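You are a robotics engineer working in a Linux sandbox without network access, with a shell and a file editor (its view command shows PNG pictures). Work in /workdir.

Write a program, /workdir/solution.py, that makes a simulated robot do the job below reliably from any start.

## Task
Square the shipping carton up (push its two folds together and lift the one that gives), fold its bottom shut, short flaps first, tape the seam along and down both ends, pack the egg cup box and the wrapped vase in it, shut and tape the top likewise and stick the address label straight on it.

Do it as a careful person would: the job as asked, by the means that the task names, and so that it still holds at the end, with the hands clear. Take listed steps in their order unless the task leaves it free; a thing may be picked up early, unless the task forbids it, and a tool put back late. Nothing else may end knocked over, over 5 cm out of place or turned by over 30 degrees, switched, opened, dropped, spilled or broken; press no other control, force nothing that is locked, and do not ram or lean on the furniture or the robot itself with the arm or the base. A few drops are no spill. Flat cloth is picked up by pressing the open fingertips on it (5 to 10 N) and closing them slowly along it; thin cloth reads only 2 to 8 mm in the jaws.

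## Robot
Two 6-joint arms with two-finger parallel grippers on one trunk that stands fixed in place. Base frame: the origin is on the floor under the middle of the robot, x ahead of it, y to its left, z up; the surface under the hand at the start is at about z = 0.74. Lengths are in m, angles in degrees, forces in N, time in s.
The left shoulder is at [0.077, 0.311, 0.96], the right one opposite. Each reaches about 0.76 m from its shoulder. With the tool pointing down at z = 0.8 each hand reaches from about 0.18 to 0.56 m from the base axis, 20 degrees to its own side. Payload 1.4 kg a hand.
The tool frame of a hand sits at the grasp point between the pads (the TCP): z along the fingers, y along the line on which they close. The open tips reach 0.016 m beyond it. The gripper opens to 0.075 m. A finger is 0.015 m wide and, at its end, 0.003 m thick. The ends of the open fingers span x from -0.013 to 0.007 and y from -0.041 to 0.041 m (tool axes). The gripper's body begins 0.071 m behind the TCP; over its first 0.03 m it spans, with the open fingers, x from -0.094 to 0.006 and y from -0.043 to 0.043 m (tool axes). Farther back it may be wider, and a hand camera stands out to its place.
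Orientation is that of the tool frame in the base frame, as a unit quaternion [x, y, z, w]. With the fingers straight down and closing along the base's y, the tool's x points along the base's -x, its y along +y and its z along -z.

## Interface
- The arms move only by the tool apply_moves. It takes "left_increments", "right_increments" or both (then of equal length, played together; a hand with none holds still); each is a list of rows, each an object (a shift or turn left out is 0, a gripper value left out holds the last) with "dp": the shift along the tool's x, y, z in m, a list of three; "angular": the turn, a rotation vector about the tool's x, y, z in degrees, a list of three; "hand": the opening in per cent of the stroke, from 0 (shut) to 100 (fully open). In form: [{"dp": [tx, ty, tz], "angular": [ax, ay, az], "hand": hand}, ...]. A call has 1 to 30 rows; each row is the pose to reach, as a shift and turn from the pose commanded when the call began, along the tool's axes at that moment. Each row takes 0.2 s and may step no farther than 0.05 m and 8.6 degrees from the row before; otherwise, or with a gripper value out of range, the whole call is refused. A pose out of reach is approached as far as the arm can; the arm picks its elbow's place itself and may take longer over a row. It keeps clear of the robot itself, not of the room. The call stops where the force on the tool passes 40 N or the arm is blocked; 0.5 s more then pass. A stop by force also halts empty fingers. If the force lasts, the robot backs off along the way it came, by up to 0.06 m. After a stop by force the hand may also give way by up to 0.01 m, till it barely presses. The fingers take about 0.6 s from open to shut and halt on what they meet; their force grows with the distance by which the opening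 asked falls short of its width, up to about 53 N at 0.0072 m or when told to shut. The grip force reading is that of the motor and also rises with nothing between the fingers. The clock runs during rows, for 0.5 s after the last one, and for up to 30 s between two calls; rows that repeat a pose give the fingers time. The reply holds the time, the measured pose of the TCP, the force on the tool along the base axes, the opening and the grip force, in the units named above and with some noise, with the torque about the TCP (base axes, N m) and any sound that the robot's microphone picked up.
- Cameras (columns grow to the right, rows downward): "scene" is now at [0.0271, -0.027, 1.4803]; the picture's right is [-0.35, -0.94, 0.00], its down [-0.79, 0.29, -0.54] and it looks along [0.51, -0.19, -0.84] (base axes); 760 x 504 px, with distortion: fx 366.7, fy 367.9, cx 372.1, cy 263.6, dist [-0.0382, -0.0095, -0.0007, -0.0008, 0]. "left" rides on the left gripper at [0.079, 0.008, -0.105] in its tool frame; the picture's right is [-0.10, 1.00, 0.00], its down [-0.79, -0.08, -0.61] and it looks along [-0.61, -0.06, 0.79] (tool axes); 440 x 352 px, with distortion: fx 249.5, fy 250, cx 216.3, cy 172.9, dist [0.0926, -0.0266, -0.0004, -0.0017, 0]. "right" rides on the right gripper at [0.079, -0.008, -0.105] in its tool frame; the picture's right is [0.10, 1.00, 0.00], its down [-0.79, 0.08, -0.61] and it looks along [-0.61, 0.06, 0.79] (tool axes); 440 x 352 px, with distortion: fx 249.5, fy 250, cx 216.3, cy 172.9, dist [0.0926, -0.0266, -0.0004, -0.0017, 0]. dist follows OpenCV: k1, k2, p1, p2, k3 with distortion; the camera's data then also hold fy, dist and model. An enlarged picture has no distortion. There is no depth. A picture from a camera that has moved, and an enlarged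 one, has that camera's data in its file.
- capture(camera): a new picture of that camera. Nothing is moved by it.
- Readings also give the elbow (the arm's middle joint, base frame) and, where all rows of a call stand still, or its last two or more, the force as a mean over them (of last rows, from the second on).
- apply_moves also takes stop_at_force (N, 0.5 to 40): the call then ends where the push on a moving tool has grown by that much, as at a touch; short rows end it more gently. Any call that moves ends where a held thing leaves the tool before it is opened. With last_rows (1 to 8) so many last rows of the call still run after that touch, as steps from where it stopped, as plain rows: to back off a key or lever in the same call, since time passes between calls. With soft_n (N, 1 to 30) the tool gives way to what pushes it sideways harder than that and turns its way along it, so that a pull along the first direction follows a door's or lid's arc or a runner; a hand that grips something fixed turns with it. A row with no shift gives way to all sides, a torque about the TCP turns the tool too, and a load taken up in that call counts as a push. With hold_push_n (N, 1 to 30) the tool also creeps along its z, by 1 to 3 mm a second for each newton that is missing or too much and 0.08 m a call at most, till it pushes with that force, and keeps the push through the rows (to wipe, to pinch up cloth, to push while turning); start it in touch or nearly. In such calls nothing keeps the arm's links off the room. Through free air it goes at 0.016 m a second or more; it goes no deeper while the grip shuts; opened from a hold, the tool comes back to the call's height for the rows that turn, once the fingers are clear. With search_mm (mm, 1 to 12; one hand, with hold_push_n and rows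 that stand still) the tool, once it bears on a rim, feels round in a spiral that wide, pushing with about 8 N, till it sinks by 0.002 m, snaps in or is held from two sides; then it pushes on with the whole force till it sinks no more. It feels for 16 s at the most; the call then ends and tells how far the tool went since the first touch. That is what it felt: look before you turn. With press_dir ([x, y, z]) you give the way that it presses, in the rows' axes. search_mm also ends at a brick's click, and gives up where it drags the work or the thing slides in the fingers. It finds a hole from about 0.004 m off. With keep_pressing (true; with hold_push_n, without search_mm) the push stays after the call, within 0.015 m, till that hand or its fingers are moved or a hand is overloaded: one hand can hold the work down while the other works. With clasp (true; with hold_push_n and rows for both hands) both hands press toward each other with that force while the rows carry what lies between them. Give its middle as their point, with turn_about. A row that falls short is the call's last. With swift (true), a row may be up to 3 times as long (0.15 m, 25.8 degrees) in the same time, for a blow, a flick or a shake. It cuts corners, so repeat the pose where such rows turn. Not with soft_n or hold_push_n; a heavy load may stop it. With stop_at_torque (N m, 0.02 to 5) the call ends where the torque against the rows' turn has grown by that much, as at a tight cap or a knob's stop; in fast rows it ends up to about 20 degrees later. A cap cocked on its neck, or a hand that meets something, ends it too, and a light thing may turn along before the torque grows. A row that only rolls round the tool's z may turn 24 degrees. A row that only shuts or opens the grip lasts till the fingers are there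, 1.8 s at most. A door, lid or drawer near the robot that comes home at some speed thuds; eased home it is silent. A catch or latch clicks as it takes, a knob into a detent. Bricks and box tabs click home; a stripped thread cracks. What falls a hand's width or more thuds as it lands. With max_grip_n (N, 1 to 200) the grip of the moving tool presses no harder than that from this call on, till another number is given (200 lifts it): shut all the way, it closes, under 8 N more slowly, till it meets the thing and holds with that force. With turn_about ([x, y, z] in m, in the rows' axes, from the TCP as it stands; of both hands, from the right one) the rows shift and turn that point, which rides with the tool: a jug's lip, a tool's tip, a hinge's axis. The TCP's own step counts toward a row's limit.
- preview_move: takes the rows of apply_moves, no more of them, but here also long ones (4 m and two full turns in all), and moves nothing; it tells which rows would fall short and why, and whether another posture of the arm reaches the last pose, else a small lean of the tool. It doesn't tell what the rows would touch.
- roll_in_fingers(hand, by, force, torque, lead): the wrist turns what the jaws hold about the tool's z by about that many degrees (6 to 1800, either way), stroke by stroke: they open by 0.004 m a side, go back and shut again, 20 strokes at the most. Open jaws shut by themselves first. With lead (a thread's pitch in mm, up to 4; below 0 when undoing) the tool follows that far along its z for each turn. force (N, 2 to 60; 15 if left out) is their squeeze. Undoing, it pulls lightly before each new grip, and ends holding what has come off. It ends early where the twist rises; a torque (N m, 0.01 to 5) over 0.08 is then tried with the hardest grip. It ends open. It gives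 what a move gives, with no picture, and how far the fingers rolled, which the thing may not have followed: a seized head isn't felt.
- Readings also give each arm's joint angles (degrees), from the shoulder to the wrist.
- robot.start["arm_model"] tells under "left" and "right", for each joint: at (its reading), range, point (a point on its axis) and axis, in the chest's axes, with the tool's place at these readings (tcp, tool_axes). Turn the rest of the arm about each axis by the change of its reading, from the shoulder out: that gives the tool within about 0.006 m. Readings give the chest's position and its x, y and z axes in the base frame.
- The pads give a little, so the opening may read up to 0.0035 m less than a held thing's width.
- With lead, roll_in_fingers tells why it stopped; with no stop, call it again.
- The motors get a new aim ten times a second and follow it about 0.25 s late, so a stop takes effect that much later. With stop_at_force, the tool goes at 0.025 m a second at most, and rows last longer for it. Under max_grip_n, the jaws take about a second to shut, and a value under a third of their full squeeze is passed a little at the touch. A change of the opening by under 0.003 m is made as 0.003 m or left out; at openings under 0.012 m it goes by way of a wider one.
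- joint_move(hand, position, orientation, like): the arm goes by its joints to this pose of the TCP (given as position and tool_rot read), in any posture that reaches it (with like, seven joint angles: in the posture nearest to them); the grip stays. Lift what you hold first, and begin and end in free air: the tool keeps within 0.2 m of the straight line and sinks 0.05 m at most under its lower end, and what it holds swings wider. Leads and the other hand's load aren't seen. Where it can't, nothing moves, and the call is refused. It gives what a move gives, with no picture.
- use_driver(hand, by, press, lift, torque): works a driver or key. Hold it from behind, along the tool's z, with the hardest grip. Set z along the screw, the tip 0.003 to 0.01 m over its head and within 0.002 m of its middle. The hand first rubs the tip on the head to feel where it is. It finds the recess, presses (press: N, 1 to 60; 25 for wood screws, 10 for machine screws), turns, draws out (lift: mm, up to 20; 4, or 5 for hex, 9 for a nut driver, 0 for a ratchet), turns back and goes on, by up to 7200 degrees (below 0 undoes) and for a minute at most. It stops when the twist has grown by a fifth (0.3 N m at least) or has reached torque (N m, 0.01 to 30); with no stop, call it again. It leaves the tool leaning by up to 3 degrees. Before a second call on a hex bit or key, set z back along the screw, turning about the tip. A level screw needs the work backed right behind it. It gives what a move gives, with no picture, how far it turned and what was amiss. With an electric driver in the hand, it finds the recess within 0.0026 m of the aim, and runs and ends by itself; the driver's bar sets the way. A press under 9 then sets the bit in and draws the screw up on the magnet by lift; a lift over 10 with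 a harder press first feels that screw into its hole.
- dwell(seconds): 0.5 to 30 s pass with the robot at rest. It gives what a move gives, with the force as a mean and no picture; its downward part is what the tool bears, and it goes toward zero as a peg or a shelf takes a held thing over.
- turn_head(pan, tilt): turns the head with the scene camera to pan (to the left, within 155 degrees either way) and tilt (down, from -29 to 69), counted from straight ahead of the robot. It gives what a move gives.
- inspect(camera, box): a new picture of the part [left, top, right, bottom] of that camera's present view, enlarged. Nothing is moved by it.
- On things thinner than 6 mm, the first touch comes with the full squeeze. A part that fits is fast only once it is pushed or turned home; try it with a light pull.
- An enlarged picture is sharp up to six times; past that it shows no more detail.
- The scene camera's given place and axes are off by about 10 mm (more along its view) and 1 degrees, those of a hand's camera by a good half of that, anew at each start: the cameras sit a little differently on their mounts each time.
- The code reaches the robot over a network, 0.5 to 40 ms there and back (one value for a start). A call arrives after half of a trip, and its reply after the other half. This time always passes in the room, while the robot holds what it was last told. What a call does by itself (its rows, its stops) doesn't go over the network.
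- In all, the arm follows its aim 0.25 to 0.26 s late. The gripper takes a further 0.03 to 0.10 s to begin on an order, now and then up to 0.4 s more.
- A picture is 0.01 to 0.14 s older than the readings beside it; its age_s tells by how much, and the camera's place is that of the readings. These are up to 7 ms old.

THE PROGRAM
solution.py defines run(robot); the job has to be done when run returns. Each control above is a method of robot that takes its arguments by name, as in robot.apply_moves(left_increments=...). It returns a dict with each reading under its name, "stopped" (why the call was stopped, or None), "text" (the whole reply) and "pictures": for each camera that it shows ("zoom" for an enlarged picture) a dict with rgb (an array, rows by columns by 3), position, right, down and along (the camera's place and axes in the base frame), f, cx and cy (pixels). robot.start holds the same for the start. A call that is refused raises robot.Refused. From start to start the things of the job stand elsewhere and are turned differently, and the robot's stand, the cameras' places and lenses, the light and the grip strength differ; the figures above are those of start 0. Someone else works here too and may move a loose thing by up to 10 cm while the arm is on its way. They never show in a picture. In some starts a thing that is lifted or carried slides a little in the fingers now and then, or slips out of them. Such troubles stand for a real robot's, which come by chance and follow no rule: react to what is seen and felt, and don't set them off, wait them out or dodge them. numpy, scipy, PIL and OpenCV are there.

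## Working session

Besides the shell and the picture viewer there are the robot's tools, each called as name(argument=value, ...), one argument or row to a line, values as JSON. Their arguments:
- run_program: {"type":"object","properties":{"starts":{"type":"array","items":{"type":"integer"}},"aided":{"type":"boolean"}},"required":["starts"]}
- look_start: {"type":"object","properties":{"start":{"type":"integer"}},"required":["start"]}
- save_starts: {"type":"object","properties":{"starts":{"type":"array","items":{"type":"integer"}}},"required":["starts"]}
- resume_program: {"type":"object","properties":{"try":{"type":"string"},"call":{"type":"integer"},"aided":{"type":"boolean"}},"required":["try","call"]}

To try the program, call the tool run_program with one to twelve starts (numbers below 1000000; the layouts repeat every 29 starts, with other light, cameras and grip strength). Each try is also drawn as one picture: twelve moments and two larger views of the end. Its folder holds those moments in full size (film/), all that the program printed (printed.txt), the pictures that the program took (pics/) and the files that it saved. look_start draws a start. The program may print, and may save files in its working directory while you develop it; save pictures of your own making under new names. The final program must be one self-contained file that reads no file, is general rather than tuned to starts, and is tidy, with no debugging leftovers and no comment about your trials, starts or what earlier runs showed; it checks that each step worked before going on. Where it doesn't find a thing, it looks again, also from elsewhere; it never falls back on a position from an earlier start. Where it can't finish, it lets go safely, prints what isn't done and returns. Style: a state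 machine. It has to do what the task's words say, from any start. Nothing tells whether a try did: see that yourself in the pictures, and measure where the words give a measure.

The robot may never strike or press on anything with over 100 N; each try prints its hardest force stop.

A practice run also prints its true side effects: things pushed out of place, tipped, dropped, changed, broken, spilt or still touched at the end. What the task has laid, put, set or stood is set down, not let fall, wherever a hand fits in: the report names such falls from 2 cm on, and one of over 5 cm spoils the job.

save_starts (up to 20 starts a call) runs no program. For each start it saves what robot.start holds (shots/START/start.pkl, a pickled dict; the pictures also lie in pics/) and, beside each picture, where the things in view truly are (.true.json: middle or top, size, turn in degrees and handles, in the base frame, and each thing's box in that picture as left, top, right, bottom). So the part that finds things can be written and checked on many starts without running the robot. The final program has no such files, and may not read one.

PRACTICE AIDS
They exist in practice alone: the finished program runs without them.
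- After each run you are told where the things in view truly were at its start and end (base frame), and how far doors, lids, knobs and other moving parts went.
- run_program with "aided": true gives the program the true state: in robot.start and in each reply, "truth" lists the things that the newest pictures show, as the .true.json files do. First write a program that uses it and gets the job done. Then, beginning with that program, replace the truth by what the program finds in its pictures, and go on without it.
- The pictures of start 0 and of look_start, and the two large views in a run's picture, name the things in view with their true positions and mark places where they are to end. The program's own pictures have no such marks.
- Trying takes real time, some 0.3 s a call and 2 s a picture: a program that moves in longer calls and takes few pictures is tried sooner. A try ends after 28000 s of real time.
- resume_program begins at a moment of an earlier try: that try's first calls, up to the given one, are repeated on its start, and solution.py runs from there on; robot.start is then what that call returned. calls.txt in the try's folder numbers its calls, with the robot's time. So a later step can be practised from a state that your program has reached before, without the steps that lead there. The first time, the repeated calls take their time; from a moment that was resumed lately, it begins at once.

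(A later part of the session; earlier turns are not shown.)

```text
truly, at the end (base frame, m): shipping carton middle [0.448, 0.042, 0.742], turned -70.0 degrees; egg cup box middle [0.314, 0.575, 0.763], turned 40.0 degrees; shipping carton inside top [0.404, 0.026, 0.813], turned -70.0 degrees; wrapped vase middle [0.753, 0.04, 0.762], turned 74.0 degrees; address label middle [0.514, -0.329, 0.815], turned -97.0 degrees; label feeder middle [0.54, -0.333, 0.777], turned -97.0 degrees; shipping carton right bottom flap middle [0.427, -0.147, 0.744], turned to -0.0 degrees (shut 90.0, open 0.0); shipping carton back bottom flap middle [0.413, -0.12, 0.751], turned to 0.0 degrees (shut 90.0, open 0.0); shipping carton right wall middle [0.507, -0.118, 0.744], turned to 2.0 degrees (shut 90.0, open 0.0); shipping carton left wall middle [0.438, 0.071, 0.748], turned to 2.0 degrees (shut 90.0, open 0.0); shipping carton left bottom flap middle [0.358, 0.041, 0.748], turned to 0.0 degrees (shut 90.0, open 0.0); shipping carton back wall middle [0.496, -0.089, 0.751], turned to 178.0 degrees (shut 90.0, open 0.0); shipping carton left top flap middle [0.518, 0.1, 0.748], turned to 0.0 degrees (shut 90.0, open 0.0); shipping carton front bottom flap middle [0.365, 0.012, 0.742], turned to 0.0 degrees (shut 90.0, open 0.0); shipping carton front top flap middle [0.532, 0.073, 0.742], turned to 0.0 degrees (shut 90.0, open 0.0)
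truly, parts that move: shipping carton back bottom flap turns from 90 (shut) to 0 (open) degrees: 0 at the start, 0 to 0 on the way, 0 at the end; shipping carton left bottom flap turns from 90 (shut) to 0 (open) degrees: 0 at the start, 0 to 0 on the way, 0 at the end; shipping carton front bottom flap turns from 90 (shut) to 0 (open) degrees: 0 at the start, 0 to 0 on the way, 0 at the end; shipping carton left wall turns from 90 (shut) to 0 (open) degrees: 2 at the start, 2 to 2 on the way, 2 at the end; shipping carton back wall turns from 90 (shut) to 0 (open) degrees: 178 at the start, 178 to 178 on the way, 178 at the end; shipping carton left top flap turns from 90 (shut) to 0 (open) degrees: 0 at the start, 0 to 0 on the way, 0 at the end; shipping carton front top flap turns from 90 (shut) to 0 (open) degrees: 0 at the start, 0 to 0 on the way, 0 at the end; shipping carton back top flap turns from 90 (shut) to 0 (open) degrees: 0 at the start, 0 to 0.4 on the way, 0.4 at the end
Trouble while trying to move the wares out of the way: the wrapped vase is not in the hand.
Trouble while trying to move the wares out of the way: the wrapped vase is not in the hand.
Trouble while trying to move the wares out of the way: the wrapped vase is not in the hand.
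Trouble while trying to move the wares out of the way: the wrapped vase is out of reach.
Trouble while trying to move the wares out of the way: the wrapped vase is out of reach.
Trouble while trying to move the wares out of the way: the wrapped vase is out of reach.
Could not move the wares out of the way.
 SURVEY@0 CLEAR@39 CLEAR@61 CLEAR@77 CLEAR@97 CLEAR@119 CLEAR@140 CLEAR@149 CLEAR@158 -> CLEAR 170 374s lw=2 front [0.448, 0.042, 0.742] -70/0

start 1186: the program ran to its end; ended at 1244 s after 893 calls; force stops 0; side effects: none; picture: runs/139_start1186/film.png
truly, at the start (base frame, m): shipping carton middle [0.5, 0.148, 0.742], turned -67.0 degrees; egg cup box middle [0.506, 0.341, 0.763], turned 75.0 degrees; shipping carton inside top [0.457, 0.13, 0.813], turned -67.0 degrees; wrapped vase middle [0.688, 0.342, 0.762], turned -55.0 degrees; address label middle [0.489, -0.226, 0.815], turned -92.0 degrees; shipping carton back bottom flap middle [0.473, -0.016, 0.751], turned to 0.0 degrees (shut 90.0, open 0.0); shipping carton front bottom flap middle [0.419, 0.113, 0.742], turned to 0.0 degrees (shut 90.0, open 0.0); shipping carton right bottom flap middle [0.488, -0.042, 0.744], turned to -0.0 degrees (shut 90.0, open 0.0); shipping carton left bottom flap middle [0.41, 0.143, 0.748], turned to 0.0 degrees (shut 90.0, open 0.0); shipping carton back wall middle [0.555, 0.019, 0.751], turned to 178.0 degrees (shut 90.0, open 0.0); label feeder middle [0.515, -0.227, 0.777], turned -92.0 degrees; shipping carton left wall middle [0.489, 0.176, 0.748], turned to 2.0 degrees (shut 90.0, open 0.0); shipping carton back top flap middle [0.637, 0.054, 0.751], turned to 0.0 degrees (shut 90.0, open 0.0); shipping carton front top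 flap middle [0.582, 0.182, 0.742], turned to 0.0 degrees (shut 90.0, open 0.0); shipping carton left top flap middle [0.567, 0.209, 0.748], turned to 0.0 degrees (shut 90.0, open 0.0)
truly, at the end (base frame, m): shipping carton middle [0.477, -0.045, 0.795], turned -162.0 degrees; egg cup box middle [0.431, 0.043, 0.77], turned 19.0 degrees; address label middle [0.457, 0.006, 0.85], turned -71.0 degrees; label feeder middle [0.515, -0.227, 0.777], turned -92.0 degrees; shipping carton back wall middle [0.429, 0.09, 0.795], turned to 91.2 degrees (shut 90.0, open 0.0); shipping carton back top flap middle [0.44, 0.057, 0.848], turned to 90.2 degrees (shut 90.0, open 0.0); shipping carton left top flap middle [0.516, 0.043, 0.844], turned to 90.8 degrees (shut 90.0, open 0.0); shipping carton front top flap middle [0.466, -0.011, 0.848], turned to 90.3 degrees (shut 90.0, open 0.0); shipping carton left wall middle [0.55, 0.055, 0.795], turned to 88.8 degrees (shut 90.0, open 0.0); shipping carton left bottom flap middle [0.516, 0.043, 0.745], turned to 89.7 degrees (shut 90.0, open 0.0)
truly, parts that move: shipping carton back bottom flap turns from 90 (shut) to 0 (open) degrees: 0 at the start, -15 to 90.4 on the way, 90 at the end; shipping carton front bottom flap turns from 90 (shut) to 0 (open) degrees: 0 at the start, -1.1 to 90.4 on the way, 90 at the end; shipping carton right bottom flap turns from 90 (shut) to 0 (open) degrees: -0 at the start, -0 to 149.7 on the way, 89.7 at the end; shipping carton left bottom flap turns from 90 (shut) to 0 (open) degrees: 0 at the start, 0 to 149.8 on the way, 89.7 at the end; shipping carton back wall turns from 90 (shut) to 0 (open) degrees: 178 at the start, 45 to 178 on the way, 91.2 at the end; shipping carton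 left wall turns from 90 (shut) to 0 (open) degrees: 2 at the start, 2 to 135.1 on the way, 88.8 at the end; shipping carton back top flap turns from 90 (shut) to 0 (open) degrees: 0 at the start, -0.8 to 90.4 on the way, 90.2 at the end; shipping carton front top flap turns from 90 (shut) to 0 (open) degrees: 0 at the start, -0.3 to 90.4 on the way, 90.3 at the end
Trouble while trying to move the wares out of the way: the move was stopped: stopped in row 11 (left hand): the held thing left the tool; the commanded pose is now the measured one.
  ~ 448 heard: snap
  ~ 774 heard: snap, rip
  ~ 780 heard: snap
 SURVEY@0 CLEAR@39 CLEAR@60 CLEAR@86 DRAW_IN@105 OPEN_UP@123 SQUARE@143 SQUARE@170 STAND_UP@173 STAND_UP@190 FOLD_SHORT@193 FOLD_LONG@217 REACH_GUN@253 REACH_GUN@268 REACH_GUN@284 REACH_GUN@300 REACH_GUN@314 REACH_GUN@328 REACH_GUN@344 REACH_GUN@359 TAKE_GUN@365 SET_GUN@383 TAPE_UP@400 TAPE_ALONG@410 TAPE_OVER@427 TAPE_DOWN@435 CUT_TAPE@444 CHECK_TAPE@450 LAY_GUN@460 TURN_OVER@478 TURN_OVER@509 FETCH2@513 PACK2@529 FETCH2@543 PACK2@562 FETCH2@575 FOLD_SHORT2@581 FOLD_LONG2@615 FOLD_LONG2@653 REACH_GUN2@697 TAKE_GUN2@703 SET_GUN2@720 TAPE_UP2@736 TAPE_ALONG2@747 TAPE_OVER2@762 TAPE_DOWN2@769 CUT_TAPE2@776 CHECK_TAPE2@782 LAY_GUN2@792 TAKE_LABEL2@810 STICK_LABEL2@846 RUB_LABEL2@866 TIDY2@881 -> DONE 886 2824s bb=90 bt=90 fb=90 ft=90 lb=89 lt=90 lw=88 rb=89 rt=89 front [0.477, -0.045, 0.795] -162/90
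label [ 2. 17. 55.] 1 []

start 1166: the program ran to its end; ended at 1077 s after 848 calls; force stops 1, the hardest at 40 N; side effects: parcel label is still touched; picture: runs/139_start1166/film.png
truly, at the start (base frame, m): shipping carton middle [0.53, 0.029, 0.742], turned -95.0 degrees; egg cup box middle [0.386, 0.19, 0.763], turned 121.0 degrees; shipping carton inside top [0.483, 0.034, 0.813], turned -95.0 degrees; wrapped vase middle [0.583, 0.255, 0.762], turned 35.0 degrees; address label middle [0.345, -0.354, 0.815], turned -78.0 degrees; shipping carton back bottom flap middle [0.429, -0.102, 0.751], turned to 0.0 degrees (shut 90.0, open 0.0); shipping carton left bottom flap middle [0.448, 0.067, 0.748], turned to 0.0 degrees (shut 90.0, open 0.0); shipping carton front bottom flap middle [0.442, 0.037, 0.742], turned to 0.0 degrees (shut 90.0, open 0.0); shipping carton back wall middle [0.518, -0.11, 0.751], turned to 178.0 degrees (shut 90.0, open 0.0); label feeder middle [0.371, -0.349, 0.777], turned -78.0 degrees; shipping carton left wall middle [0.533, 0.059, 0.748], turned to 2.0 degrees (shut 90.0, open 0.0); shipping carton back top flap middle [0.606, -0.118, 0.751], turned to 0.0 degrees (shut 90.0, open 0.0); shipping carton left top flap middle [0.618, 0.052, 0.748], turned to 0.0 degrees (shut 90.0, open 0.0); shipping carton front top flap middle [0.619, 0.021, 0.742], turned to 0.0 degrees (shut 90.0, open 0.0)
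truly, at the end (base frame, m): shipping carton middle [0.482, -0.046, 0.795], turned -162.0 degrees; egg cup box middle [0.436, 0.048, 0.77], turned -162.0 degrees; shipping carton inside top [0.459, 0.022, 0.748], turned -162.0 degrees; wrapped vase middle [0.46, -0.018, 0.769], turned 15.0 degrees; address label middle [0.363, -0.352, 0.949], turned 10.0 degrees; label feeder middle [0.371, -0.349, 0.777], turned -78.0 degrees; shipping carton back wall middle [0.434, 0.089, 0.795], turned to 91.3 degrees (shut 90.0, open 0.0); shipping carton back top flap middle [0.445, 0.055, 0.848], turned to 90.3 degrees (shut 90.0, open 0.0); shipping carton right top flap middle [0.395, 0.002, 0.844], turned to 90.0 degrees (shut 90.0, open 0.0); shipping carton front top flap middle [0.471, -0.012, 0.848], turned to 90.2 degrees (shut 90.0, open 0.0); shipping carton right wall middle [0.361, -0.01, 0.795], turned to 88.7 degrees (shut 90.0, open 0.0); shipping carton left top flap middle [0.521, 0.042, 0.844], turned to 90.0 degrees (shut 90.0, open 0.0); red tape gun middle [0.655, -0.425, 0.769], turned 71.0 degrees; shipping carton back bottom flap middle [0.445, 0.055, 0.742], turned to 90.0 degrees (shut 90.0, open 0.0); shipping carton left wall middle [0.555, 0.054, 0.795], turned to 88.7 degrees (shut 90.0, open 0.0); shipping carton left bottom flap middle [0.521, 0.042, 0.745], turned to 89.7 degrees (shut 90.0, open 0.0)
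truly, parts that move: shipping carton back bottom flap turns from 90 (shut) to 0 (open) degrees: 0 at the start, -16.3 to 90.4 on the way, 90 at the end; shipping carton left bottom flap turns from 90 (shut) to 0 (open) degrees: 0 at the start, 0 to 150.5 on the way, 89.7 at the end; shipping carton front bottom flap turns from 90 (shut) to 0 (open) degrees: 0 at the start, -1.4 to 90.4 on the way, 90 at the end; shipping carton back wall turns from 90 (shut) to 0 (open) degrees: 178 at the start, 45 to 178 on the way, 91.3 at the end; shipping carton left wall turns from 90 (shut) to 0 (open) degrees: 2 at the start, 2 to 135.1 on the way, 88.7 at the end; shipping carton back top flap turns from 90 (shut) to 0 (open) degrees: 0 at the start, -0.7 to 90.4 on the way, 90.3 at the end; shipping carton left top flap turns from 90 (shut) to 0 (open) degrees: 0 at the start, -0.8 to 148.7 on the way, 90 at the end; shipping carton front top flap turns from 90 (shut) to 0 (open) degrees: 0 at the start, -1.8 to 90.3 on the way, 90.2 at the end
  ~ 319 heard: snap
  ! 440 the left forearm leant on something, up to 5 N
  ~ 648 heard: snap, rip
  ~ 653 heard: snap, rip
  ~ 660 heard: snap
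Trouble while trying to take the label: the move was stopped: stopped in row 8 (right hand): the force on the tool passed its limit at 40 N (the readings are from after the stop); the commanded pose is now the measured one.
Trouble while trying to take the label: the label is not to be seen.
Trouble while trying to take the label: the label is not to be seen.
Trouble while trying to take the label: the label is not to be seen.
Trouble while trying to take the label: the label is not to be seen.
Trouble while trying to take the label: the label is not to be seen.
Could not take the label.
 SURVEY@0 CLEAR@39 CLEAR@62 DRAW_IN@88 OPEN_UP@106 SQUARE@128 SQUARE@154 STAND_UP@157 STAND_UP@173 FOLD_SHORT@176 FOLD_LONG@198 REACH_GUN@236 TAKE_GUN@242 SET_GUN@260 TAPE_UP@275 TAPE_ALONG@284 TAPE_OVER@298 TAPE_DOWN@306 CUT_TAPE@315 CHECK_TAPE@321 LAY_GUN@331 TURN_OVER@346 TURN_OVER@377 FETCH2@381 PACK2@397 FETCH2@412 PACK2@431 FETCH2@444 FOLD_SHORT2@450 FOLD_LONG2@486 FOLD_LONG2@525 REACH_GUN2@569 TAKE_GUN2@575 SET_GUN2@594 TAPE_UP2@610 TAPE_ALONG2@619 TAPE_OVER2@635 TAPE_DOWN2@643 CUT_TAPE2@650 CHECK_TAPE2@655 LAY_GUN2@665 TAKE_LABEL2@681 TAKE_LABEL2@723 TAKE_LABEL2@747 TAKE_LABEL2@771 TAKE_LABEL2@795 TAKE_LABEL2@819 -> TAKE_LABEL 846 2488s bb=90 bt=90 fb=90 ft=90 lb=89 lt=90 lw=88 rb=89 rt=90 front [0.482, -0.046, 0.795] -162/90

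start 2905: the program ran to its end; ended at 1042 s after 738 calls; force stops 0; side effects: none; picture: runs/139_start2905/film.png
truly, at the start (base frame, m): egg cup box middle [0.387, 0.229, 0.763], turned 174.0 degrees; shipping carton inside top [0.368, 0.066, 0.813], turned -106.0 degrees; wrapped vase middle [0.554, 0.289, 0.762], turned 92.0 degrees; address label middle [0.399, -0.295, 0.815], turned -69.0 degrees; shipping carton back bottom flap middle [0.289, -0.057, 0.751], turned to 0.0 degrees (shut 90.0, open 0.0); shipping carton back wall middle [0.374, -0.082, 0.751], turned to 178.0 degrees (shut 90.0, open 0.0); shipping carton back top flap middle [0.459, -0.107, 0.751], turned to 0.0 degrees (shut 90.0, open 0.0); shipping carton left bottom flap middle [0.34, 0.105, 0.748], turned to 0.0 degrees (shut 90.0, open 0.0); shipping carton front bottom flap middle [0.328, 0.077, 0.742], turned to 0.0 degrees (shut 90.0, open 0.0); label feeder middle [0.423, -0.286, 0.777], turned -69.0 degrees; shipping carton left wall middle [0.422, 0.081, 0.748], turned to 2.0 degrees (shut 90.0, open 0.0); shipping carton front top flap middle [0.499, 0.027, 0.742], turned to 0.0 degrees (shut 90.0, open 0.0); shipping carton left top flap middle [0.503, 0.057, 0.748], turned to 0.0 degrees (shut 90.0, open 0.0)
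truly, at the end (base frame, m): shipping carton middle [0.48, -0.048, 0.795], turned -161.0 degrees; egg cup box middle [0.437, 0.043, 0.77], turned -161.0 degrees; wrapped vase middle [0.457, -0.023, 0.769], turned 15.0 degrees; address label middle [0.461, 0.003, 0.85], turned -71.0 degrees; label feeder middle [0.423, -0.286, 0.777], turned -69.0 degrees; shipping carton back wall middle [0.43, 0.087, 0.795], turned to 91.1 degrees (shut 90.0, open 0.0); shipping carton back top flap middle [0.442, 0.053, 0.848], turned to 90.1 degrees (shut 90.0, open 0.0); red tape gun middle [0.635, -0.405, 0.769], turned 72.0 degrees; shipping carton front top flap middle [0.468, -0.014, 0.848], turned to 90.2 degrees (shut 90.0, open 0.0); shipping carton right wall middle [0.359, -0.014, 0.795], turned to 88.9 degrees (shut 90.0, open 0.0); shipping carton left top flap middle [0.518, 0.04, 0.844], turned to 90.5 degrees (shut 90.0, open 0.0); shipping carton back bottom flap middle [0.442, 0.053, 0.742], turned to 90.0 degrees (shut 90.0, open 0.0); shipping carton left wall middle [0.551, 0.053, 0.795], turned to 88.9 degrees (shut 90.0, open 0.0); shipping carton left bottom flap middle [0.518, 0.04, 0.745], turned to 89.7 degrees (shut 90.0, open 0.0)
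truly, parts that move: shipping carton back bottom flap turns from 90 (shut) to 0 (open) degrees: 0 at the start, -15 to 90.4 on the way, 90 at the end; shipping carton back wall turns from 90 (shut) to 0 (open) degrees: 178 at the start, 45 to 178 on the way, 91.1 at the end; shipping carton back top flap turns from 90 (shut) to 0 (open) degrees: 0 at the start, -2.1 to 90.4 on the way, 90.1 at the end; shipping carton left bottom flap turns from 90 (shut) to 0 (open) degrees: 0 at the start, -0.3 to 149 on the way, 89.7 at the end; shipping carton front bottom flap turns from 90 (shut) to 0 (open) degrees: 0 at the start, -2.2 to 90.3 on the way, 90 at the end; shipping carton left wall turns from 90 (shut) to 0 (open) degrees: 2 at the start, 2 to 135.1 on the way, 88.9 at the end; shipping carton front top flap turns from 90 (shut) to 0 (open) degrees: 0 at the start, -2.5 to 90.4 on the way, 90.2 at the end; shipping carton left top flap turns from 90 (shut) to 0 (open) degrees: 0 at the start, 0 to 150 on the way, 90.5 at the end
  ~ 312 heard: snap
  ~ 579 heard: rip, snap, rip
  ~ 620 heard: snap, rip
  ~ 626 heard: snap
 SURVEY@0 CLEAR@39 CLEAR@61 DRAW_IN@85 OPEN_UP@101 SQUARE@122 SQUARE@150 STAND_UP@153 STAND_UP@169 FOLD_SHORT@172 FOLD_LONG@196 REACH_GUN@231 TAKE_GUN@237 SET_GUN@254 TAPE_UP@267 TAPE_ALONG@276 TAPE_OVER@292 TAPE_DOWN@299 CUT_TAPE@308 CHECK_TAPE@314 LAY_GUN@324 TURN_OVER@340 TURN_OVER@370 FETCH2@374 PACK2@388 FETCH2@403 PACK2@418 FETCH2@433 FOLD_SHORT2@439 FOLD_LONG2@472 FOLD_LONG2@512 REACH_GUN2@541 TAKE_GUN2@547 SET_GUN2@566 TAPE_UP2@581 TAPE_ALONG2@592 TAPE_OVER2@607 TAPE_DOWN2@615 CUT_TAPE2@622 CHECK_TAPE2@628 LAY_GUN2@638 TAKE_LABEL2@653 STICK_LABEL2@691 RUB_LABEL2@711 TIDY2@726 -> DONE 731 2437s bb=90 bt=90 fb=90 ft=90 lb=89 lt=90 lw=88 rb=89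 rt=89 front [0.48, -0.048, 0.795] -161/90
label [-0. 18. 55.] 0 []

start 2942: the program ran to its end; ended at 1059 s after 782 calls; force stops 0; side effects: none; picture: runs/139_start2942/film.png
truly, at the start (base frame, m): shipping carton middle [0.454, 0.047, 0.742], turned -70.0 degrees; egg cup box middle [0.405, 0.304, 0.763], turned 102.0 degrees; shipping carton inside top [0.41, 0.031, 0.813], turned -70.0 degrees; wrapped vase middle [0.529, 0.33, 0.762], turned -138.0 degrees; address label middle [0.433, -0.294, 0.815], turned -88.0 degrees; shipping carton back bottom flap middle [0.418, -0.115, 0.751], turned to 0.0 degrees (shut 90.0, open 0.0); shipping carton front bottom flap middle [0.37, 0.017, 0.742], turned to 0.0 degrees (shut 90.0, open 0.0); shipping carton left bottom flap middle [0.364, 0.047, 0.748], turned to 0.0 degrees (shut 90.0, open 0.0); shipping carton back wall middle [0.501, -0.085, 0.751], turned to 178.0 degrees (shut 90.0, open 0.0); label feeder middle [0.459, -0.293, 0.777], turned -88.0 degrees; shipping carton left wall middle [0.444, 0.075, 0.748], turned to 2.0 degrees (shut 90.0, open 0.0); shipping carton back top flap middle [0.585, -0.055, 0.751], turned to 0.0 degrees (shut 90.0, open 0.0); shipping carton front top flap middle [0.537, 0.077, 0.742], turned to 0.0 degrees (shut 90.0, open 0.0); shipping carton left top flap middle [0.524, 0.104, 0.748], turned to 0.0 degrees (shut 90.0, open 0.0); red tape gun middle [0.657, -0.315, 0.769], turned 75.0 degrees
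truly, at the end (base frame, m): shipping carton middle [0.478, -0.046, 0.795], turned -160.0 degrees; egg cup box middle [0.43, 0.044, 0.77], turned -161.0 degrees; wrapped vase middle [0.449, -0.021, 0.769], turned -164.0 degrees; address label middle [0.456, 0.007, 0.85], turned -70.0 degrees; label feeder middle [0.459, -0.293, 0.777], turned -88.0 degrees; shipping carton back wall middle [0.427, 0.088, 0.795], turned to 91.1 degrees (shut 90.0, open 0.0); shipping carton back top flap middle [0.439, 0.055, 0.848], turned to 90.2 degrees (shut 90.0, open 0.0); shipping carton left top flap middle [0.515, 0.043, 0.844], turned to 90.0 degrees (shut 90.0, open 0.0); shipping carton front top flap middle [0.466, -0.012, 0.848], turned to 90.3 degrees (shut 90.0, open 0.0); shipping carton back bottom flap middle [0.439, 0.055, 0.742], turned to 90.0 degrees (shut 90.0, open 0.0); red tape gun middle [0.668, -0.302, 0.769], turned 71.0 degrees; shipping carton left wall middle [0.548, 0.056, 0.795], turned to 88.9 degrees (shut 90.0, open 0.0); shipping carton left bottom flap middle [0.515, 0.043, 0.745], turned to 89.7 degrees (shut 90.0, open 0.0)
truly, parts that move: shipping carton back bottom flap turns from 90 (shut) to 0 (open) degrees: 0 at the start, -17.1 to 90.4 on the way, 90 at the end; shipping carton front bottom flap turns from 90 (shut) to 0 (open) degrees: 0 at the start, -0.9 to 90.4 on the way, 90 at the end; shipping carton left bottom flap turns from 90 (shut) to 0 (open) degrees: 0 at the start, 0 to 150.4 on the way, 89.7 at the end; shipping carton back wall turns from 90 (shut) to 0 (open) degrees: 178 at the start, 45 to 178 on the way, 91.1 at the end; shipping carton left wall turns from 90 (shut) to 0 (open) degrees: 2 at the start, 2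 to 135 on the way, 88.9 at the end; shipping carton back top flap turns from 90 (shut) to 0 (open) degrees: 0 at the start, -1.7 to 90.4 on the way, 90.2 at the end; shipping carton front top flap turns from 90 (shut) to 0 (open) degrees: 0 at the start, -0.2 to 90.3 on the way, 90.3 at the end; shipping carton left top flap turns from 90 (shut) to 0 (open) degrees: 0 at the start, -1.3 to 146.1 on the way, 90 at the end
  ~ 328 heard: snap
Trouble while trying to fold the long flaps: the move was stopped: stopped in row 1 (right hand): the arm was blocked (hand on something outside); the commanded pose is now the measured one.
  ~ 666 heard: snap, rip
  ~ 672 heard: snap
 SURVEY@0 CLEAR@39 CLEAR@62 DRAW_IN@86 OPEN_UP@103 SQUARE@124 SQUARE@151 STAND_UP@154 STAND_UP@171 FOLD_SHORT@174 FOLD_LONG@209 REACH_GUN@243 TAKE_GUN@249 SET_GUN@268 TAPE_UP@281 TAPE_ALONG@291 TAPE_OVER@307 TAPE_DOWN@315 CUT_TAPE@324 CHECK_TAPE@330 LAY_GUN@340 TURN_OVER@357 TURN_OVER@388 FETCH2@392 PACK2@411 FETCH2@425 PACK2@440 FETCH2@453 FOLD_SHORT2@459 FOLD_LONG2@497 FOLD_LONG2@540 REACH_GUN2@582 TAKE_GUN2@588 SET_GUN2@606 TAPE_UP2@624 TAPE_ALONG2@635 TAPE_OVER2@652 TAPE_DOWN2@660 CUT_TAPE2@668 CHECK_TAPE2@674 LAY_GUN2@684 TAKE_LABEL2@698 STICK_LABEL2@736 RUB_LABEL2@755 TIDY2@770 -> DONE 775 2356s bb=90 bt=90 fb=90 ft=90 lb=89 lt=90 lw=88 rb=89 rt=90 front [0.478, -0.046, 0.795] -160/90
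label [ 1. 15. 55.] 0 []

start 2945: the program ran to its end; ended at 983 s after 718 calls; force stops 0; side effects: none; picture: runs/139_start2945/film.png
truly, at the start (base frame, m): shipping carton middle [0.492, 0.033, 0.742], turned -78.0 degrees; egg cup box middle [0.296, 0.178, 0.763], turned -130.0 degrees; shipping carton inside top [0.446, 0.023, 0.813], turned -78.0 degrees; wrapped vase middle [0.481, 0.292, 0.762], turned 62.0 degrees; address label middle [0.448, -0.346, 0.815], turned -81.0 degrees; shipping carton back bottom flap middle [0.436, -0.123, 0.751], turned to 0.0 degrees (shut 90.0, open 0.0); shipping carton front bottom flap middle [0.406, 0.014, 0.742], turned to 0.0 degrees (shut 90.0, open 0.0); shipping carton left bottom flap middle [0.403, 0.044, 0.748], turned to 0.0 degrees (shut 90.0, open 0.0); shipping carton back wall middle [0.523, -0.104, 0.751], turned to 178.0 degrees (shut 90.0, open 0.0); shipping carton left wall middle [0.486, 0.062, 0.748], turned to 2.0 degrees (shut 90.0, open 0.0); label feeder middle [0.474, -0.342, 0.777], turned -81.0 degrees; shipping carton back top flap middle [0.609, -0.085, 0.751], turned to 0.0 degrees (shut 90.0, open 0.0); shipping carton front top flap middle [0.579, 0.052, 0.742], turned to 0.0 degrees (shut 90.0, open 0.0); shipping carton left top flap middle [0.569, 0.08, 0.748], turned to 0.0 degrees (shut 90.0, open 0.0)
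truly, at the end (base frame, m): shipping carton middle [0.484, -0.05, 0.795], turned -162.0 degrees; egg cup box middle [0.443, 0.044, 0.77], turned -162.0 degrees; wrapped vase middle [0.46, -0.021, 0.769], turned 13.0 degrees; address label middle [0.466, 0.004, 0.85], turned -72.0 degrees; label feeder middle [0.474, -0.342, 0.777], turned -80.0 degrees; shipping carton back wall middle [0.436, 0.086, 0.795], turned to 91.2 degrees (shut 90.0, open 0.0); shipping carton back top flap middle [0.447, 0.052, 0.848], turned to 90.2 degrees (shut 90.0, open 0.0); red tape gun middle [0.646, -0.416, 0.769], turned 84.0 degrees; shipping carton right wall middle [0.363, -0.014, 0.795], turned to 88.8 degrees (shut 90.0, open 0.0); shipping carton front top flap middle [0.473, -0.016, 0.848], turned to 90.3 degrees (shut 90.0, open 0.0); shipping carton left top flap middle [0.523, 0.038, 0.844], turned to 89.9 degrees (shut 90.0, open 0.0); shipping carton back bottom flap middle [0.447, 0.052, 0.742], turned to 90.0 degrees (shut 90.0, open 0.0); shipping carton left wall middle [0.556, 0.05, 0.795], turned to 88.8 degrees (shut 90.0, open 0.0)
truly, parts that move: shipping carton back bottom flap turns from 90 (shut) to 0 (open) degrees: 0 at the start, -16 to 90.4 on the way, 90 at the end; shipping carton front bottom flap turns from 90 (shut) to 0 (open) degrees: 0 at the start, -2.1 to 90.4 on the way, 90 at the end; shipping carton left bottom flap turns from 90 (shut) to 0 (open) degrees: 0 at the start, 0 to 149.3 on the way, 89.7 at the end; shipping carton back wall turns from 90 (shut) to 0 (open) degrees: 178 at the start, 45 to 178 on the way, 91.2 at the end; shipping carton left wall turns from 90 (shut) to 0 (open) degrees: 2 at the start, 2 to 135 on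 the way, 88.8 at the end; shipping carton back top flap turns from 90 (shut) to 0 (open) degrees: 0 at the start, -0.7 to 90.4 on the way, 90.2 at the end; shipping carton front top flap turns from 90 (shut) to 0 (open) degrees: 0 at the start, -0.9 to 90.3 on the way, 90.3 at the end; shipping carton left top flap turns from 90 (shut) to 0 (open) degrees: 0 at the start, -1.1 to 148.2 on the way, 89.9 at the end
  ~ 321 heard: snap
  ~ 601 heard: snap, rip
  ~ 607 heard: snap
 SURVEY@0 CLEAR@39 CLEAR@65 DRAW_IN@86 OPEN_UP@105 SQUARE@126 SQUARE@154 STAND_UP@157 STAND_UP@172 FOLD_SHORT@175 FOLD_LONG@199 REACH_GUN@237 TAKE_GUN@243 SET_GUN@261 TAPE_UP@274 TAPE_ALONG@284 TAPE_OVER@300 TAPE_DOWN@308 CUT_TAPE@317 CHECK_TAPE@323 LAY_GUN@333 TURN_OVER@349 TURN_OVER@379 FETCH2@383 PACK2@401 FETCH2@414 PACK2@430 FETCH2@445 FOLD_SHORT2@451 FOLD_LONG2@486 REACH_GUN2@526 TAKE_GUN2@532 SET_GUN2@548 TAPE_UP2@561 TAPE_ALONG2@572 TAPE_OVER2@588 TAPE_DOWN2@596 CUT_TAPE2@603 CHECK_TAPE2@609 LAY_GUN2@619 TAKE_LABEL2@633 STICK_LABEL2@670 RUB_LABEL2@691 TIDY2@706 -> DONE 711 2168s bb=90 bt=90 fb=90 ft=90 lb=89 lt=89 lw=88 rb=89 rt=89 front [0.484, -0.05, 0.795] -162/90
label [-2. 15. 55.] 0 []

start 2947: the program ran to its end; ended at 1054 s after 774 calls; force stops 0; side effects: none; picture: runs/139_start2947/film.png
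truly, at the start (base frame, m): egg cup box middle [0.458, 0.146, 0.763], turned -177.0 degrees; shipping carton inside top [0.424, 0.025, 0.813], turned 176.0 degrees; wrapped vase middle [0.613, 0.173, 0.762], turned 83.0 degrees; address label middle [0.385, -0.326, 0.815], turned -94.0 degrees; shipping carton back top flap middle [0.275, -0.101, 0.751], turned to 0.0 degrees (shut 90.0, open 0.0); shipping carton back wall middle [0.281, -0.013, 0.751], turned to 178.0 degrees (shut 90.0, open 0.0); shipping carton front top flap middle [0.414, -0.111, 0.742], turned to 0.0 degrees (shut 90.0, open 0.0); shipping carton left top flap middle [0.445, -0.109, 0.748], turned to 0.0 degrees (shut 90.0, open 0.0); shipping carton left wall middle [0.45, -0.024, 0.748], turned to 2.0 degrees (shut 90.0, open 0.0); label feeder middle [0.411, -0.327, 0.777], turned -94.0 degrees; shipping carton back bottom flap middle [0.287, 0.076, 0.751], turned to 0.0 degrees (shut 90.0, open 0.0); shipping carton front bottom flap middle [0.426, 0.066, 0.742], turned to 0.0 degrees (shut 90.0, open 0.0); shipping carton left bottom flap middle [0.456, 0.06, 0.748], turned to 0.0 degrees (shut 90.0, open 0.0)
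truly, at the end (base frame, m): shipping carton middle [0.474, -0.047, 0.795], turned -160.0 degrees; egg cup box middle [0.442, 0.049, 0.77], turned -158.0 degrees; wrapped vase middle [0.459, -0.017, 0.769], turned 18.0 degrees; address label middle [0.463, -0.002, 0.85], turned -71.0 degrees; label feeder middle [0.411, -0.327, 0.777], turned -94.0 degrees; shipping carton back wall middle [0.424, 0.088, 0.795], turned to 90.4 degrees (shut 90.0, open 0.0); shipping carton back top flap middle [0.436, 0.054, 0.848], turned to 90.1 degrees (shut 90.0, open 0.0); shipping carton left top flap middle [0.511, 0.043, 0.844], turned to 89.7 degrees (shut 90.0, open 0.0); shipping carton front top flap middle [0.462, -0.013, 0.848], turned to 89.5 degrees (shut 90.0, open 0.0); shipping carton right wall middle [0.354, -0.015, 0.795], turned to 89.6 degrees (shut 90.0, open 0.0); red tape gun middle [0.651, -0.447, 0.769], turned 68.0 degrees; shipping carton left wall middle [0.545, 0.056, 0.795], turned to 89.6 degrees (shut 90.0, open 0.0)
truly, parts that move: shipping carton back top flap turns from 90 (shut) to 0 (open) degrees: 0 at the start, -1.4 to 90.3 on the way, 90.1 at the end; shipping carton back wall turns from 90 (shut) to 0 (open) degrees: 178 at the start, 45 to 178 on the way, 90.4 at the end; shipping carton front top flap turns from 90 (shut) to 0 (open) degrees: 0 at the start, -0.9 to 90.3 on the way, 89.5 at the end; shipping carton left top flap turns from 90 (shut) to 0 (open) degrees: 0 at the start, -2.4 to 135 on the way, 89.7 at the end; shipping carton left wall turns from 90 (shut) to 0 (open) degrees: 2 at the start, 2 to 135.1 on the way, 89.6 at the end; shipping carton back bottom flap turns from 90 (shut) to 0 (open) degrees: 0 at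 the start, -15.3 to 90.4 on the way, 90 at the end; shipping carton front bottom flap turns from 90 (shut) to 0 (open) degrees: 0 at the start, 0 to 90.3 on the way, 90 at the end; shipping carton left bottom flap turns from 90 (shut) to 0 (open) degrees: 0 at the start, 0 to 147 on the way, 89.7 at the end
  ~ 373 heard: snap
  ~ 659 heard: snap, rip
  ~ 665 heard: snap
 SURVEY@0 CLEAR@39 CLEAR@71 DRAW_IN@97 OPEN_UP@149 SQUARE@170 SQUARE@198 STAND_UP@201 STAND_UP@216 FOLD_SHORT@219 FOLD_LONG@243 REACH_GUN@282 TAKE_GUN@288 SET_GUN@307 TAPE_UP@321 TAPE_ALONG@334 TAPE_OVER@351 TAPE_DOWN@360 CUT_TAPE@369 CHECK_TAPE@375 LAY_GUN@385 TURN_OVER@403 TURN_OVER@429 FETCH2@433 PACK2@450 FETCH2@462 PACK2@477 FETCH2@491 FOLD_SHORT2@497 FOLD_LONG2@536 REACH_GUN2@578 TAKE_GUN2@584 SET_GUN2@604 TAPE_UP2@618 TAPE_ALONG2@628 TAPE_OVER2@645 TAPE_DOWN2@653 CUT_TAPE2@661 CHECK_TAPE2@667 LAY_GUN2@677 TAKE_LABEL2@691 STICK_LABEL2@727 RUB_LABEL2@747 TIDY2@762 -> DONE 767 2341s bb=90 bt=90 fb=90 ft=89 lb=89 lt=89 lw=89 rb=89 rt=89 front [0.474, -0.047, 0.795] -160/90
label [-5. 26. 55.] -1 []

start 2950: the program ran to its end; ended at 1092 s after 795 calls; force stops 0; side effects: none; picture: runs/139_start2950/film.png
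truly, at the start (base frame, m): egg cup box middle [0.449, 0.313, 0.763], turned 74.0 degrees; shipping carton inside top [0.38, 0.096, 0.813], turned -127.0 degrees; wrapped vase middle [0.611, 0.326, 0.762], turned 83.0 degrees; address label middle [0.352, -0.268, 0.815], turned -73.0 degrees; shipping carton right wall middle [0.315, -0.068, 0.744], turned to 2.0 degrees (shut 90.0, open 0.0); shipping carton back wall middle [0.333, -0.044, 0.751], turned to 178.0 degrees (shut 90.0, open 0.0); shipping carton back bottom flap middle [0.262, 0.009, 0.751], turned to 0.0 degrees (shut 90.0, open 0.0); shipping carton left bottom flap middle [0.367, 0.143, 0.748], turned to 0.0 degrees (shut 90.0, open 0.0); shipping carton back top flap middle [0.404, -0.098, 0.751], turned to 0.0 degrees (shut 90.0, open 0.0); shipping carton front bottom flap middle [0.346, 0.121, 0.742], turned to 0.0 degrees (shut 90.0, open 0.0); label feeder middle [0.376, -0.26, 0.777], turned -73.0 degrees; shipping carton left wall middle [0.435, 0.092, 0.748], turned to 2.0 degrees (shut 90.0, open 0.0); shipping carton front top flap middle [0.488, 0.014, 0.742], turned to 0.0 degrees (shut 90.0, open 0.0); shipping carton left top flap middle [0.503, 0.041, 0.748], turned to 0.0 degrees (shut 90.0, open 0.0)
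truly, at the end (base frame, m): shipping carton middle [0.476, -0.045, 0.795], turned -162.0 degrees; egg cup box middle [0.43, 0.046, 0.77], turned 20.0 degrees; shipping carton inside top [0.454, 0.024, 0.748], turned -162.0 degrees; wrapped vase middle [0.449, -0.018, 0.769], turned -167.0 degrees; address label middle [0.46, 0.007, 0.85], turned -72.0 degrees; label feeder middle [0.376, -0.26, 0.777], turned -73.0 degrees; shipping carton back wall middle [0.429, 0.091, 0.795], turned to 91.5 degrees (shut 90.0, open 0.0); shipping carton back top flap middle [0.44, 0.057, 0.848], turned to 90.1 degrees (shut 90.0, open 0.0); red tape gun middle [0.658, -0.347, 0.769], turned 97.0 degrees; shipping carton left top flap middle [0.516, 0.043, 0.844], turned to 89.9 degrees (shut 90.0, open 0.0); shipping carton front top flap middle [0.465, -0.011, 0.848], turned to 90.2 degrees (shut 90.0, open 0.0); shipping carton back bottom flap middle [0.44, 0.057, 0.742], turned to 90.0 degrees (shut 90.0, open 0.0); shipping carton left wall middle [0.55, 0.055, 0.795], turned to 88.5 degrees (shut 90.0, open 0.0); shipping carton left bottom flap middle [0.516, 0.043, 0.745], turned to 89.7 degrees (shut 90.0, open 0.0)
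truly, parts that move: shipping carton right wall turns from 90 (shut) to 0 (open) degrees: 2 at the start, 2 to 135 on the way, 88.5 at the end; shipping carton back wall turns from 90 (shut) to 0 (open) degrees: 178 at the start, 45 to 178 on the way, 91.5 at the end; shipping carton back bottom flap turns from 90 (shut) to 0 (open) degrees: 0 at the start, -14.9 to 90.4 on the way, 90 at the end; shipping carton left bottom flap turns from 90 (shut) to 0 (open) degrees: 0 at the start, 0 to 149.6 on the way, 89.7 at the end; shipping carton back top flap turns from 90 (shut) to 0 (open) degrees: 0 at the start, -0.3 to 90.4 on the way, 90.1 at the end; shipping carton front bottom flap turns from 90 (shut) to 0 (open) degrees: 0 at the start, -1.2 to 90.3 on the way, 90 at the end; shipping carton left wall turns from 90 (shut) to 0 (open) degrees: 2 at the start, 2 to 135 on the way, 88.5 at the end; shipping carton front top flap turns from 90 (shut) to 0 (open) degrees: 0 at the start, -2 to 90.3 on the way, 90.2 at the end
  ~ 353 heard: snap
Trouble while trying to fold the long flaps: the move was stopped: stopped in row 1 (right hand): the arm was blocked (hand on something outside); the commanded pose is now the measured one.
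  ~ 682 heard: snap, rip
  ~ 688 heard: snap
 SURVEY@0 CLEAR@39 CLEAR@60 DRAW_IN@83 OPEN_UP@123 SQUARE@145 SQUARE@172 STAND_UP@175 STAND_UP@191 FOLD_SHORT@194 FOLD_LONG@217 REACH_GUN@253 REACH_GUN@268 TAKE_GUN@274 SET_GUN@291 TAPE_UP@305 TAPE_ALONG@315 TAPE_OVER@332 TAPE_DOWN@340 CUT_TAPE@349 CHECK_TAPE@355 LAY_GUN@365 TURN_OVER@378 TURN_OVER@407 FETCH2@411 PACK2@428 FETCH2@442 PACK2@459 FETCH2@472 FOLD_SHORT2@478 FOLD_LONG2@515 FOLD_LONG2@561 REACH_GUN2@604 TAKE_GUN2@610 SET_GUN2@628 TAPE_UP2@643 TAPE_ALONG2@653 TAPE_OVER2@668 TAPE_DOWN2@676 CUT_TAPE2@684 CHECK_TAPE2@690 LAY_GUN2@700 TAKE_LABEL2@713 STICK_LABEL2@749 RUB_LABEL2@768 TIDY2@783 -> DONE 788 2535s bb=90 bt=90 fb=90 ft=90 lb=89 lt=89 lw=88 rb=89 rt=89 front [0.476, -0.045, 0.795] -162/90
label [-2. 18. 55.] 0 []

start 2953: the program ran to its end; ended at 810 s after 597 calls; force stops 0; side effects: none; picture: runs/139_start2953/film.png
truly, at the start (base frame, m): shipping carton middle [0.457, 0.093, 0.742], turned -97.0 degrees; egg cup box middle [0.466, 0.287, 0.763], turned 46.0 degrees; shipping carton inside top [0.411, 0.099, 0.813], turned -97.0 degrees; wrapped vase middle [0.63, 0.259, 0.762], turned -90.0 degrees; address label middle [0.347, -0.272, 0.815], turned -115.0 degrees; shipping carton back bottom flap middle [0.351, -0.035, 0.751], turned to 0.0 degrees (shut 90.0, open 0.0); shipping carton back wall middle [0.44, -0.046, 0.751], turned to 178.0 degrees (shut 90.0, open 0.0); shipping carton left bottom flap middle [0.377, 0.133, 0.748], turned to 0.0 degrees (shut 90.0, open 0.0); shipping carton front bottom flap middle [0.369, 0.104, 0.742], turned to 0.0 degrees (shut 90.0, open 0.0); label feeder middle [0.37, -0.283, 0.777], turned -115.0 degrees; shipping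 carton left wall middle [0.461, 0.122, 0.748], turned to 2.0 degrees (shut 90.0, open 0.0); shipping carton back top flap middle [0.528, -0.057, 0.751], turned to 0.0 degrees (shut 90.0, open 0.0); shipping carton left top flap middle [0.545, 0.112, 0.748], turned to 0.0 degrees (shut 90.0, open 0.0); shipping carton front top flap middle [0.545, 0.081, 0.742], turned to 0.0 degrees (shut 90.0, open 0.0)
truly, at the end (base frame, m): shipping carton middle [0.45, -0.037, 0.795], turned 147.0 degrees; egg cup box middle [0.492, 0.054, 0.77], turned -32.0 degrees; shipping carton inside top [0.489, 0.023, 0.748], turned 147.0 degrees; wrapped vase middle [0.454, -0.002, 0.769], turned 146.0 degrees; address label middle [0.347, -0.272, 0.815], turned -115.0 degrees; label feeder middle [0.37, -0.283, 0.777], turned -115.0 degrees; shipping carton right top flap middle [0.432, 0.061, 0.846], turned to 87.5 degrees (shut 90.0, open 0.0); shipping carton right wall middle [0.402, 0.079, 0.795], turned to 88.9 degrees (shut 90.0, open 0.0); shipping carton back top flap middle [0.511, 0.062, 0.871], turned to 49.5 degrees (shut 90.0, open 0.0); shipping carton front top flap middle [0.459, -0.022, 0.879], turned to 29.0 degrees (shut 90.0, open 0.0); red tape gun middle [0.63, -0.328, 0.769], turned 62.0 degrees; shipping carton back wall middle [0.526, 0.085, 0.795], turned to 91.1 degrees (shut 90.0, open 0.0); shipping carton back bottom flap middle [0.506, 0.055, 0.742], turned to 90.0 degrees (shut 90.0, open 0.0); shipping carton left top flap middle [0.543, -0.012, 0.844], turned to 89.7 degrees (shut 90.0, open 0.0)
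truly, parts that move: shipping carton back bottom flap turns from 90 (shut) to 0 (open) degrees: 0 at the start, -15.9 to 90.4 on the way, 90 at the end; shipping carton back wall turns from 90 (shut) to 0 (open) degrees: 178 at the start, 45 to 178 on the way, 91.1 at the end; shipping carton left bottom flap turns from 90 (shut) to 0 (open) degrees: 0 at the start, 0 to 148.3 on the way, 89.7 at the end; shipping carton front bottom flap turns from 90 (shut) to 0 (open) degrees: 0 at the start, -1.6 to 90.3 on the way, 90 at the end; shipping carton left wall turns from 90 (shut) to 0 (open) degrees: 2 at the start, 2 to 135 on the way, 88.9 at the end; shipping carton back top flap turns from 90 (shut) to 0 (open) degrees: 0 at the start, -1.3 to 85 on the way, 49.5 at the end; shipping carton left top flap turns from 90 (shut) to 0 (open) degrees: 0 at the start, -0.3 to 148.6 on the way, 89.7 at the end; shipping carton front top flap turns from 90 (shut) to 0 (open) degrees: 0 at the start, -0.9 to 62.6 on the way, 29 at the end
Trouble while trying to move the wares out of the way: the egg cup box is not where it was laid.
  ~ 316 heard: snap, rip
  ~ 355 heard: snap
Trouble while trying to fold the long flaps: the left hand cannot reach [0.56 0.14 0.91].
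Trouble while trying to fold the long flaps: the left hand cannot reach [0.56 0.14 0.91].
Trouble while trying to fold the long flaps: the left hand cannot reach [0.56 0.14 0.91].
Trouble while trying to fold the long flaps: the left hand cannot reach [0.56 0.14 0.91].
Trouble while trying to fold the long flaps: the left hand cannot reach [0.56 0.14 0.91].
Could not fold the long flaps.
 SURVEY@0 CLEAR@39 CLEAR@68 CLEAR@93 DRAW_IN@115 OPEN_UP@130 SQUARE@152 SQUARE@180 STAND_UP@183 STAND_UP@199 FOLD_SHORT@202 FOLD_LONG@234 REACH_GUN@269 TAKE_GUN@275 SET_GUN@293 TAPE_UP@310 TAPE_ALONG@320 TAPE_OVER@335 TAPE_DOWN@342 CUT_TAPE@351 CHECK_TAPE@357 LAY_GUN@367 TURN_OVER@384 TURN_OVER@415 FETCH2@419 PACK2@434 FETCH2@447 PACK2@462 FETCH2@476 FOLD_SHORT2@482 FOLD_LONG2@518 FOLD_LONG2@557 FOLD_LONG2@564 FOLD_LONG2@571 FOLD_LONG2@578 FOLD_LONG2@585 -> FOLD_LONG 595 1797s bb=90 bt=49 fb=90 ft=29 lb=89 lt=89 lw=88 rb=89 rt=87 front [0.45, -0.037, 0.795] 147/90

start 2956: the program ran to its end; ended at 793 s after 569 calls; force stops 0; side effects: none; picture: runs/139_start2956/film.png
truly, at the start (base frame, m): shipping carton middle [0.437, 0.092, 0.742], turned -99.0 degrees; egg cup box middle [0.449, 0.286, 0.763], turned 144.0 degrees; shipping carton inside top [0.39, 0.099, 0.813], turned -99.0 degrees; wrapped vase middle [0.601, 0.306, 0.762], turned -64.0 degrees; address label middle [0.386, -0.264, 0.815], turned -86.0 degrees; shipping carton back bottom flap middle [0.328, -0.033, 0.751], turned to 0.0 degrees (shut 90.0, open 0.0); shipping carton left bottom flap middle [0.358, 0.135, 0.748], turned to 0.0 degrees (shut 90.0, open 0.0); shipping carton front bottom flap middle [0.349, 0.106, 0.742], turned to 0.0 degrees (shut 90.0, open 0.0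); shipping carton left wall middle [0.441, 0.122, 0.748], turned to 2.0 degrees (shut 90.0, open 0.0); shipping carton back wall middle [0.416, -0.046, 0.751], turned to 178.0 degrees (shut 90.0, open 0.0); shipping carton left top flap middle [0.525, 0.109, 0.748], turned to 0.0 degrees (shut 90.0, open 0.0); label feeder middle [0.412, -0.262, 0.777], turned -86.0 degrees; shipping carton front top flap middle [0.525, 0.079, 0.742], turned to 0.0 degrees (shut 90.0, open 0.0); shipping carton back top flap middle [0.503, -0.06, 0.751], turned to 0.0 degrees (shut 90.0, open 0.0)
truly, at the end (base frame, m): shipping carton middle [0.457, -0.027, 0.795], turned 146.0 degrees; egg cup box middle [0.505, 0.064, 0.77], turned 146.0 degrees; shipping carton inside top [0.497, 0.032, 0.748], turned 146.0 degrees; wrapped vase middle [0.463, 0.01, 0.769], turned -35.0 degrees; address label middle [0.386, -0.264, 0.815], turned -86.0 degrees; label feeder middle [0.412, -0.262, 0.777], turned -86.0 degrees; shipping carton right top flap middle [0.442, 0.071, 0.846], turned to 87.4 degrees (shut 90.0, open 0.0); shipping carton right wall middle [0.412, 0.09, 0.795], turned to 89.0 degrees (shut 90.0, open 0.0); shipping carton back top flap middle [0.52, 0.071, 0.871], turned to 49.0 degrees (shut 90.0, open 0.0); shipping carton back wall middle [0.536, 0.093, 0.795], turned to 91.0 degrees (shut 90.0, open 0.0); shipping carton front top flap middle [0.467, -0.012, 0.879], turned to 30.1 degrees (shut 90.0, open 0.0); shipping carton back bottom flap middle [0.516, 0.064, 0.742], turned to 90.0 degrees (shut 90.0, open 0.0); shipping carton left top flap middle [0.551, -0.004, 0.844], turned to 91.0 degrees (shut 90.0, open 0.0)
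truly, parts that move: shipping carton back bottom flap turns from 90 (shut) to 0 (open) degrees: 0 at the start, -15.5 to 90.4 on the way, 90 at the end; shipping carton left bottom flap turns from 90 (shut) to 0 (open) degrees: 0 at the start, 0 to 150.6 on the way, 89.7 at the end; shipping carton front bottom flap turns from 90 (shut) to 0 (open) degrees: 0 at the start, -0.3 to 90.4 on the way, 90 at the end; shipping carton left wall turns from 90 (shut) to 0 (open) degrees: 2 at the start, 2 to 135.1 on the way, 89 at the end; shipping carton back wall turns from 90 (shut) to 0 (open) degrees: 178 at the start, 45 to 178 on the way, 91 at the end; shipping carton left top flap turns from 90 (shut) to 0 (open) degrees: 0 at the start, -1.4 to 150.6 on the way, 91 at the end; shipping carton front top flap turns from 90 (shut) to 0 (open) degrees: 0 at the start, -1 to 64 on the way, 30.1 at the end; shipping carton back top flap turns from 90 (shut) to 0 (open) degrees: 0 at the start, -1.3 to 90.4 on the way, 49 at the end
  ~ 327 heard: snap
Trouble while trying to fold the long flaps: the left hand cannot reach [0.57 0.15 0.91].
Trouble while trying to fold the long flaps: the left hand cannot reach [0.57 0.15 0.91].
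Trouble while trying to fold the long flaps: the left hand cannot reach [0.57 0.15 0.91].
Trouble while trying to fold the long flaps: the left hand cannot reach [0.57 0.15 0.91].
Trouble while trying to fold the long flaps: the left hand cannot reach [0.57 0.15 0.91].
Could not fold the long flaps.
 SURVEY@0 CLEAR@39 CLEAR@62 DRAW_IN@86 OPEN_UP@101 SQUARE@122 SQUARE@149 STAND_UP@152 STAND_UP@168 FOLD_SHORT@171 FOLD_LONG@195 REACH_GUN@229 REACH_GUN@243 TAKE_GUN@249 SET_GUN@265 TAPE_UP@280 TAPE_ALONG@290 TAPE_OVER@306 TAPE_DOWN@314 CUT_TAPE@323 CHECK_TAPE@329 LAY_GUN@339 TURN_OVER@355 TURN_OVER@387 FETCH2@391 PACK2@406 FETCH2@419 PACK2@436 FETCH2@450 FOLD_SHORT2@456 FOLD_LONG2@490 FOLD_LONG2@529 FOLD_LONG2@536 FOLD_LONG2@543 FOLD_LONG2@550 FOLD_LONG2@557 -> FOLD_LONG 567 1641s bb=90 bt=49 fb=90 ft=30 lb=89 lt=91 lw=89 rb=89 rt=87 front [0.457, -0.027, 0.795] 146/90
```

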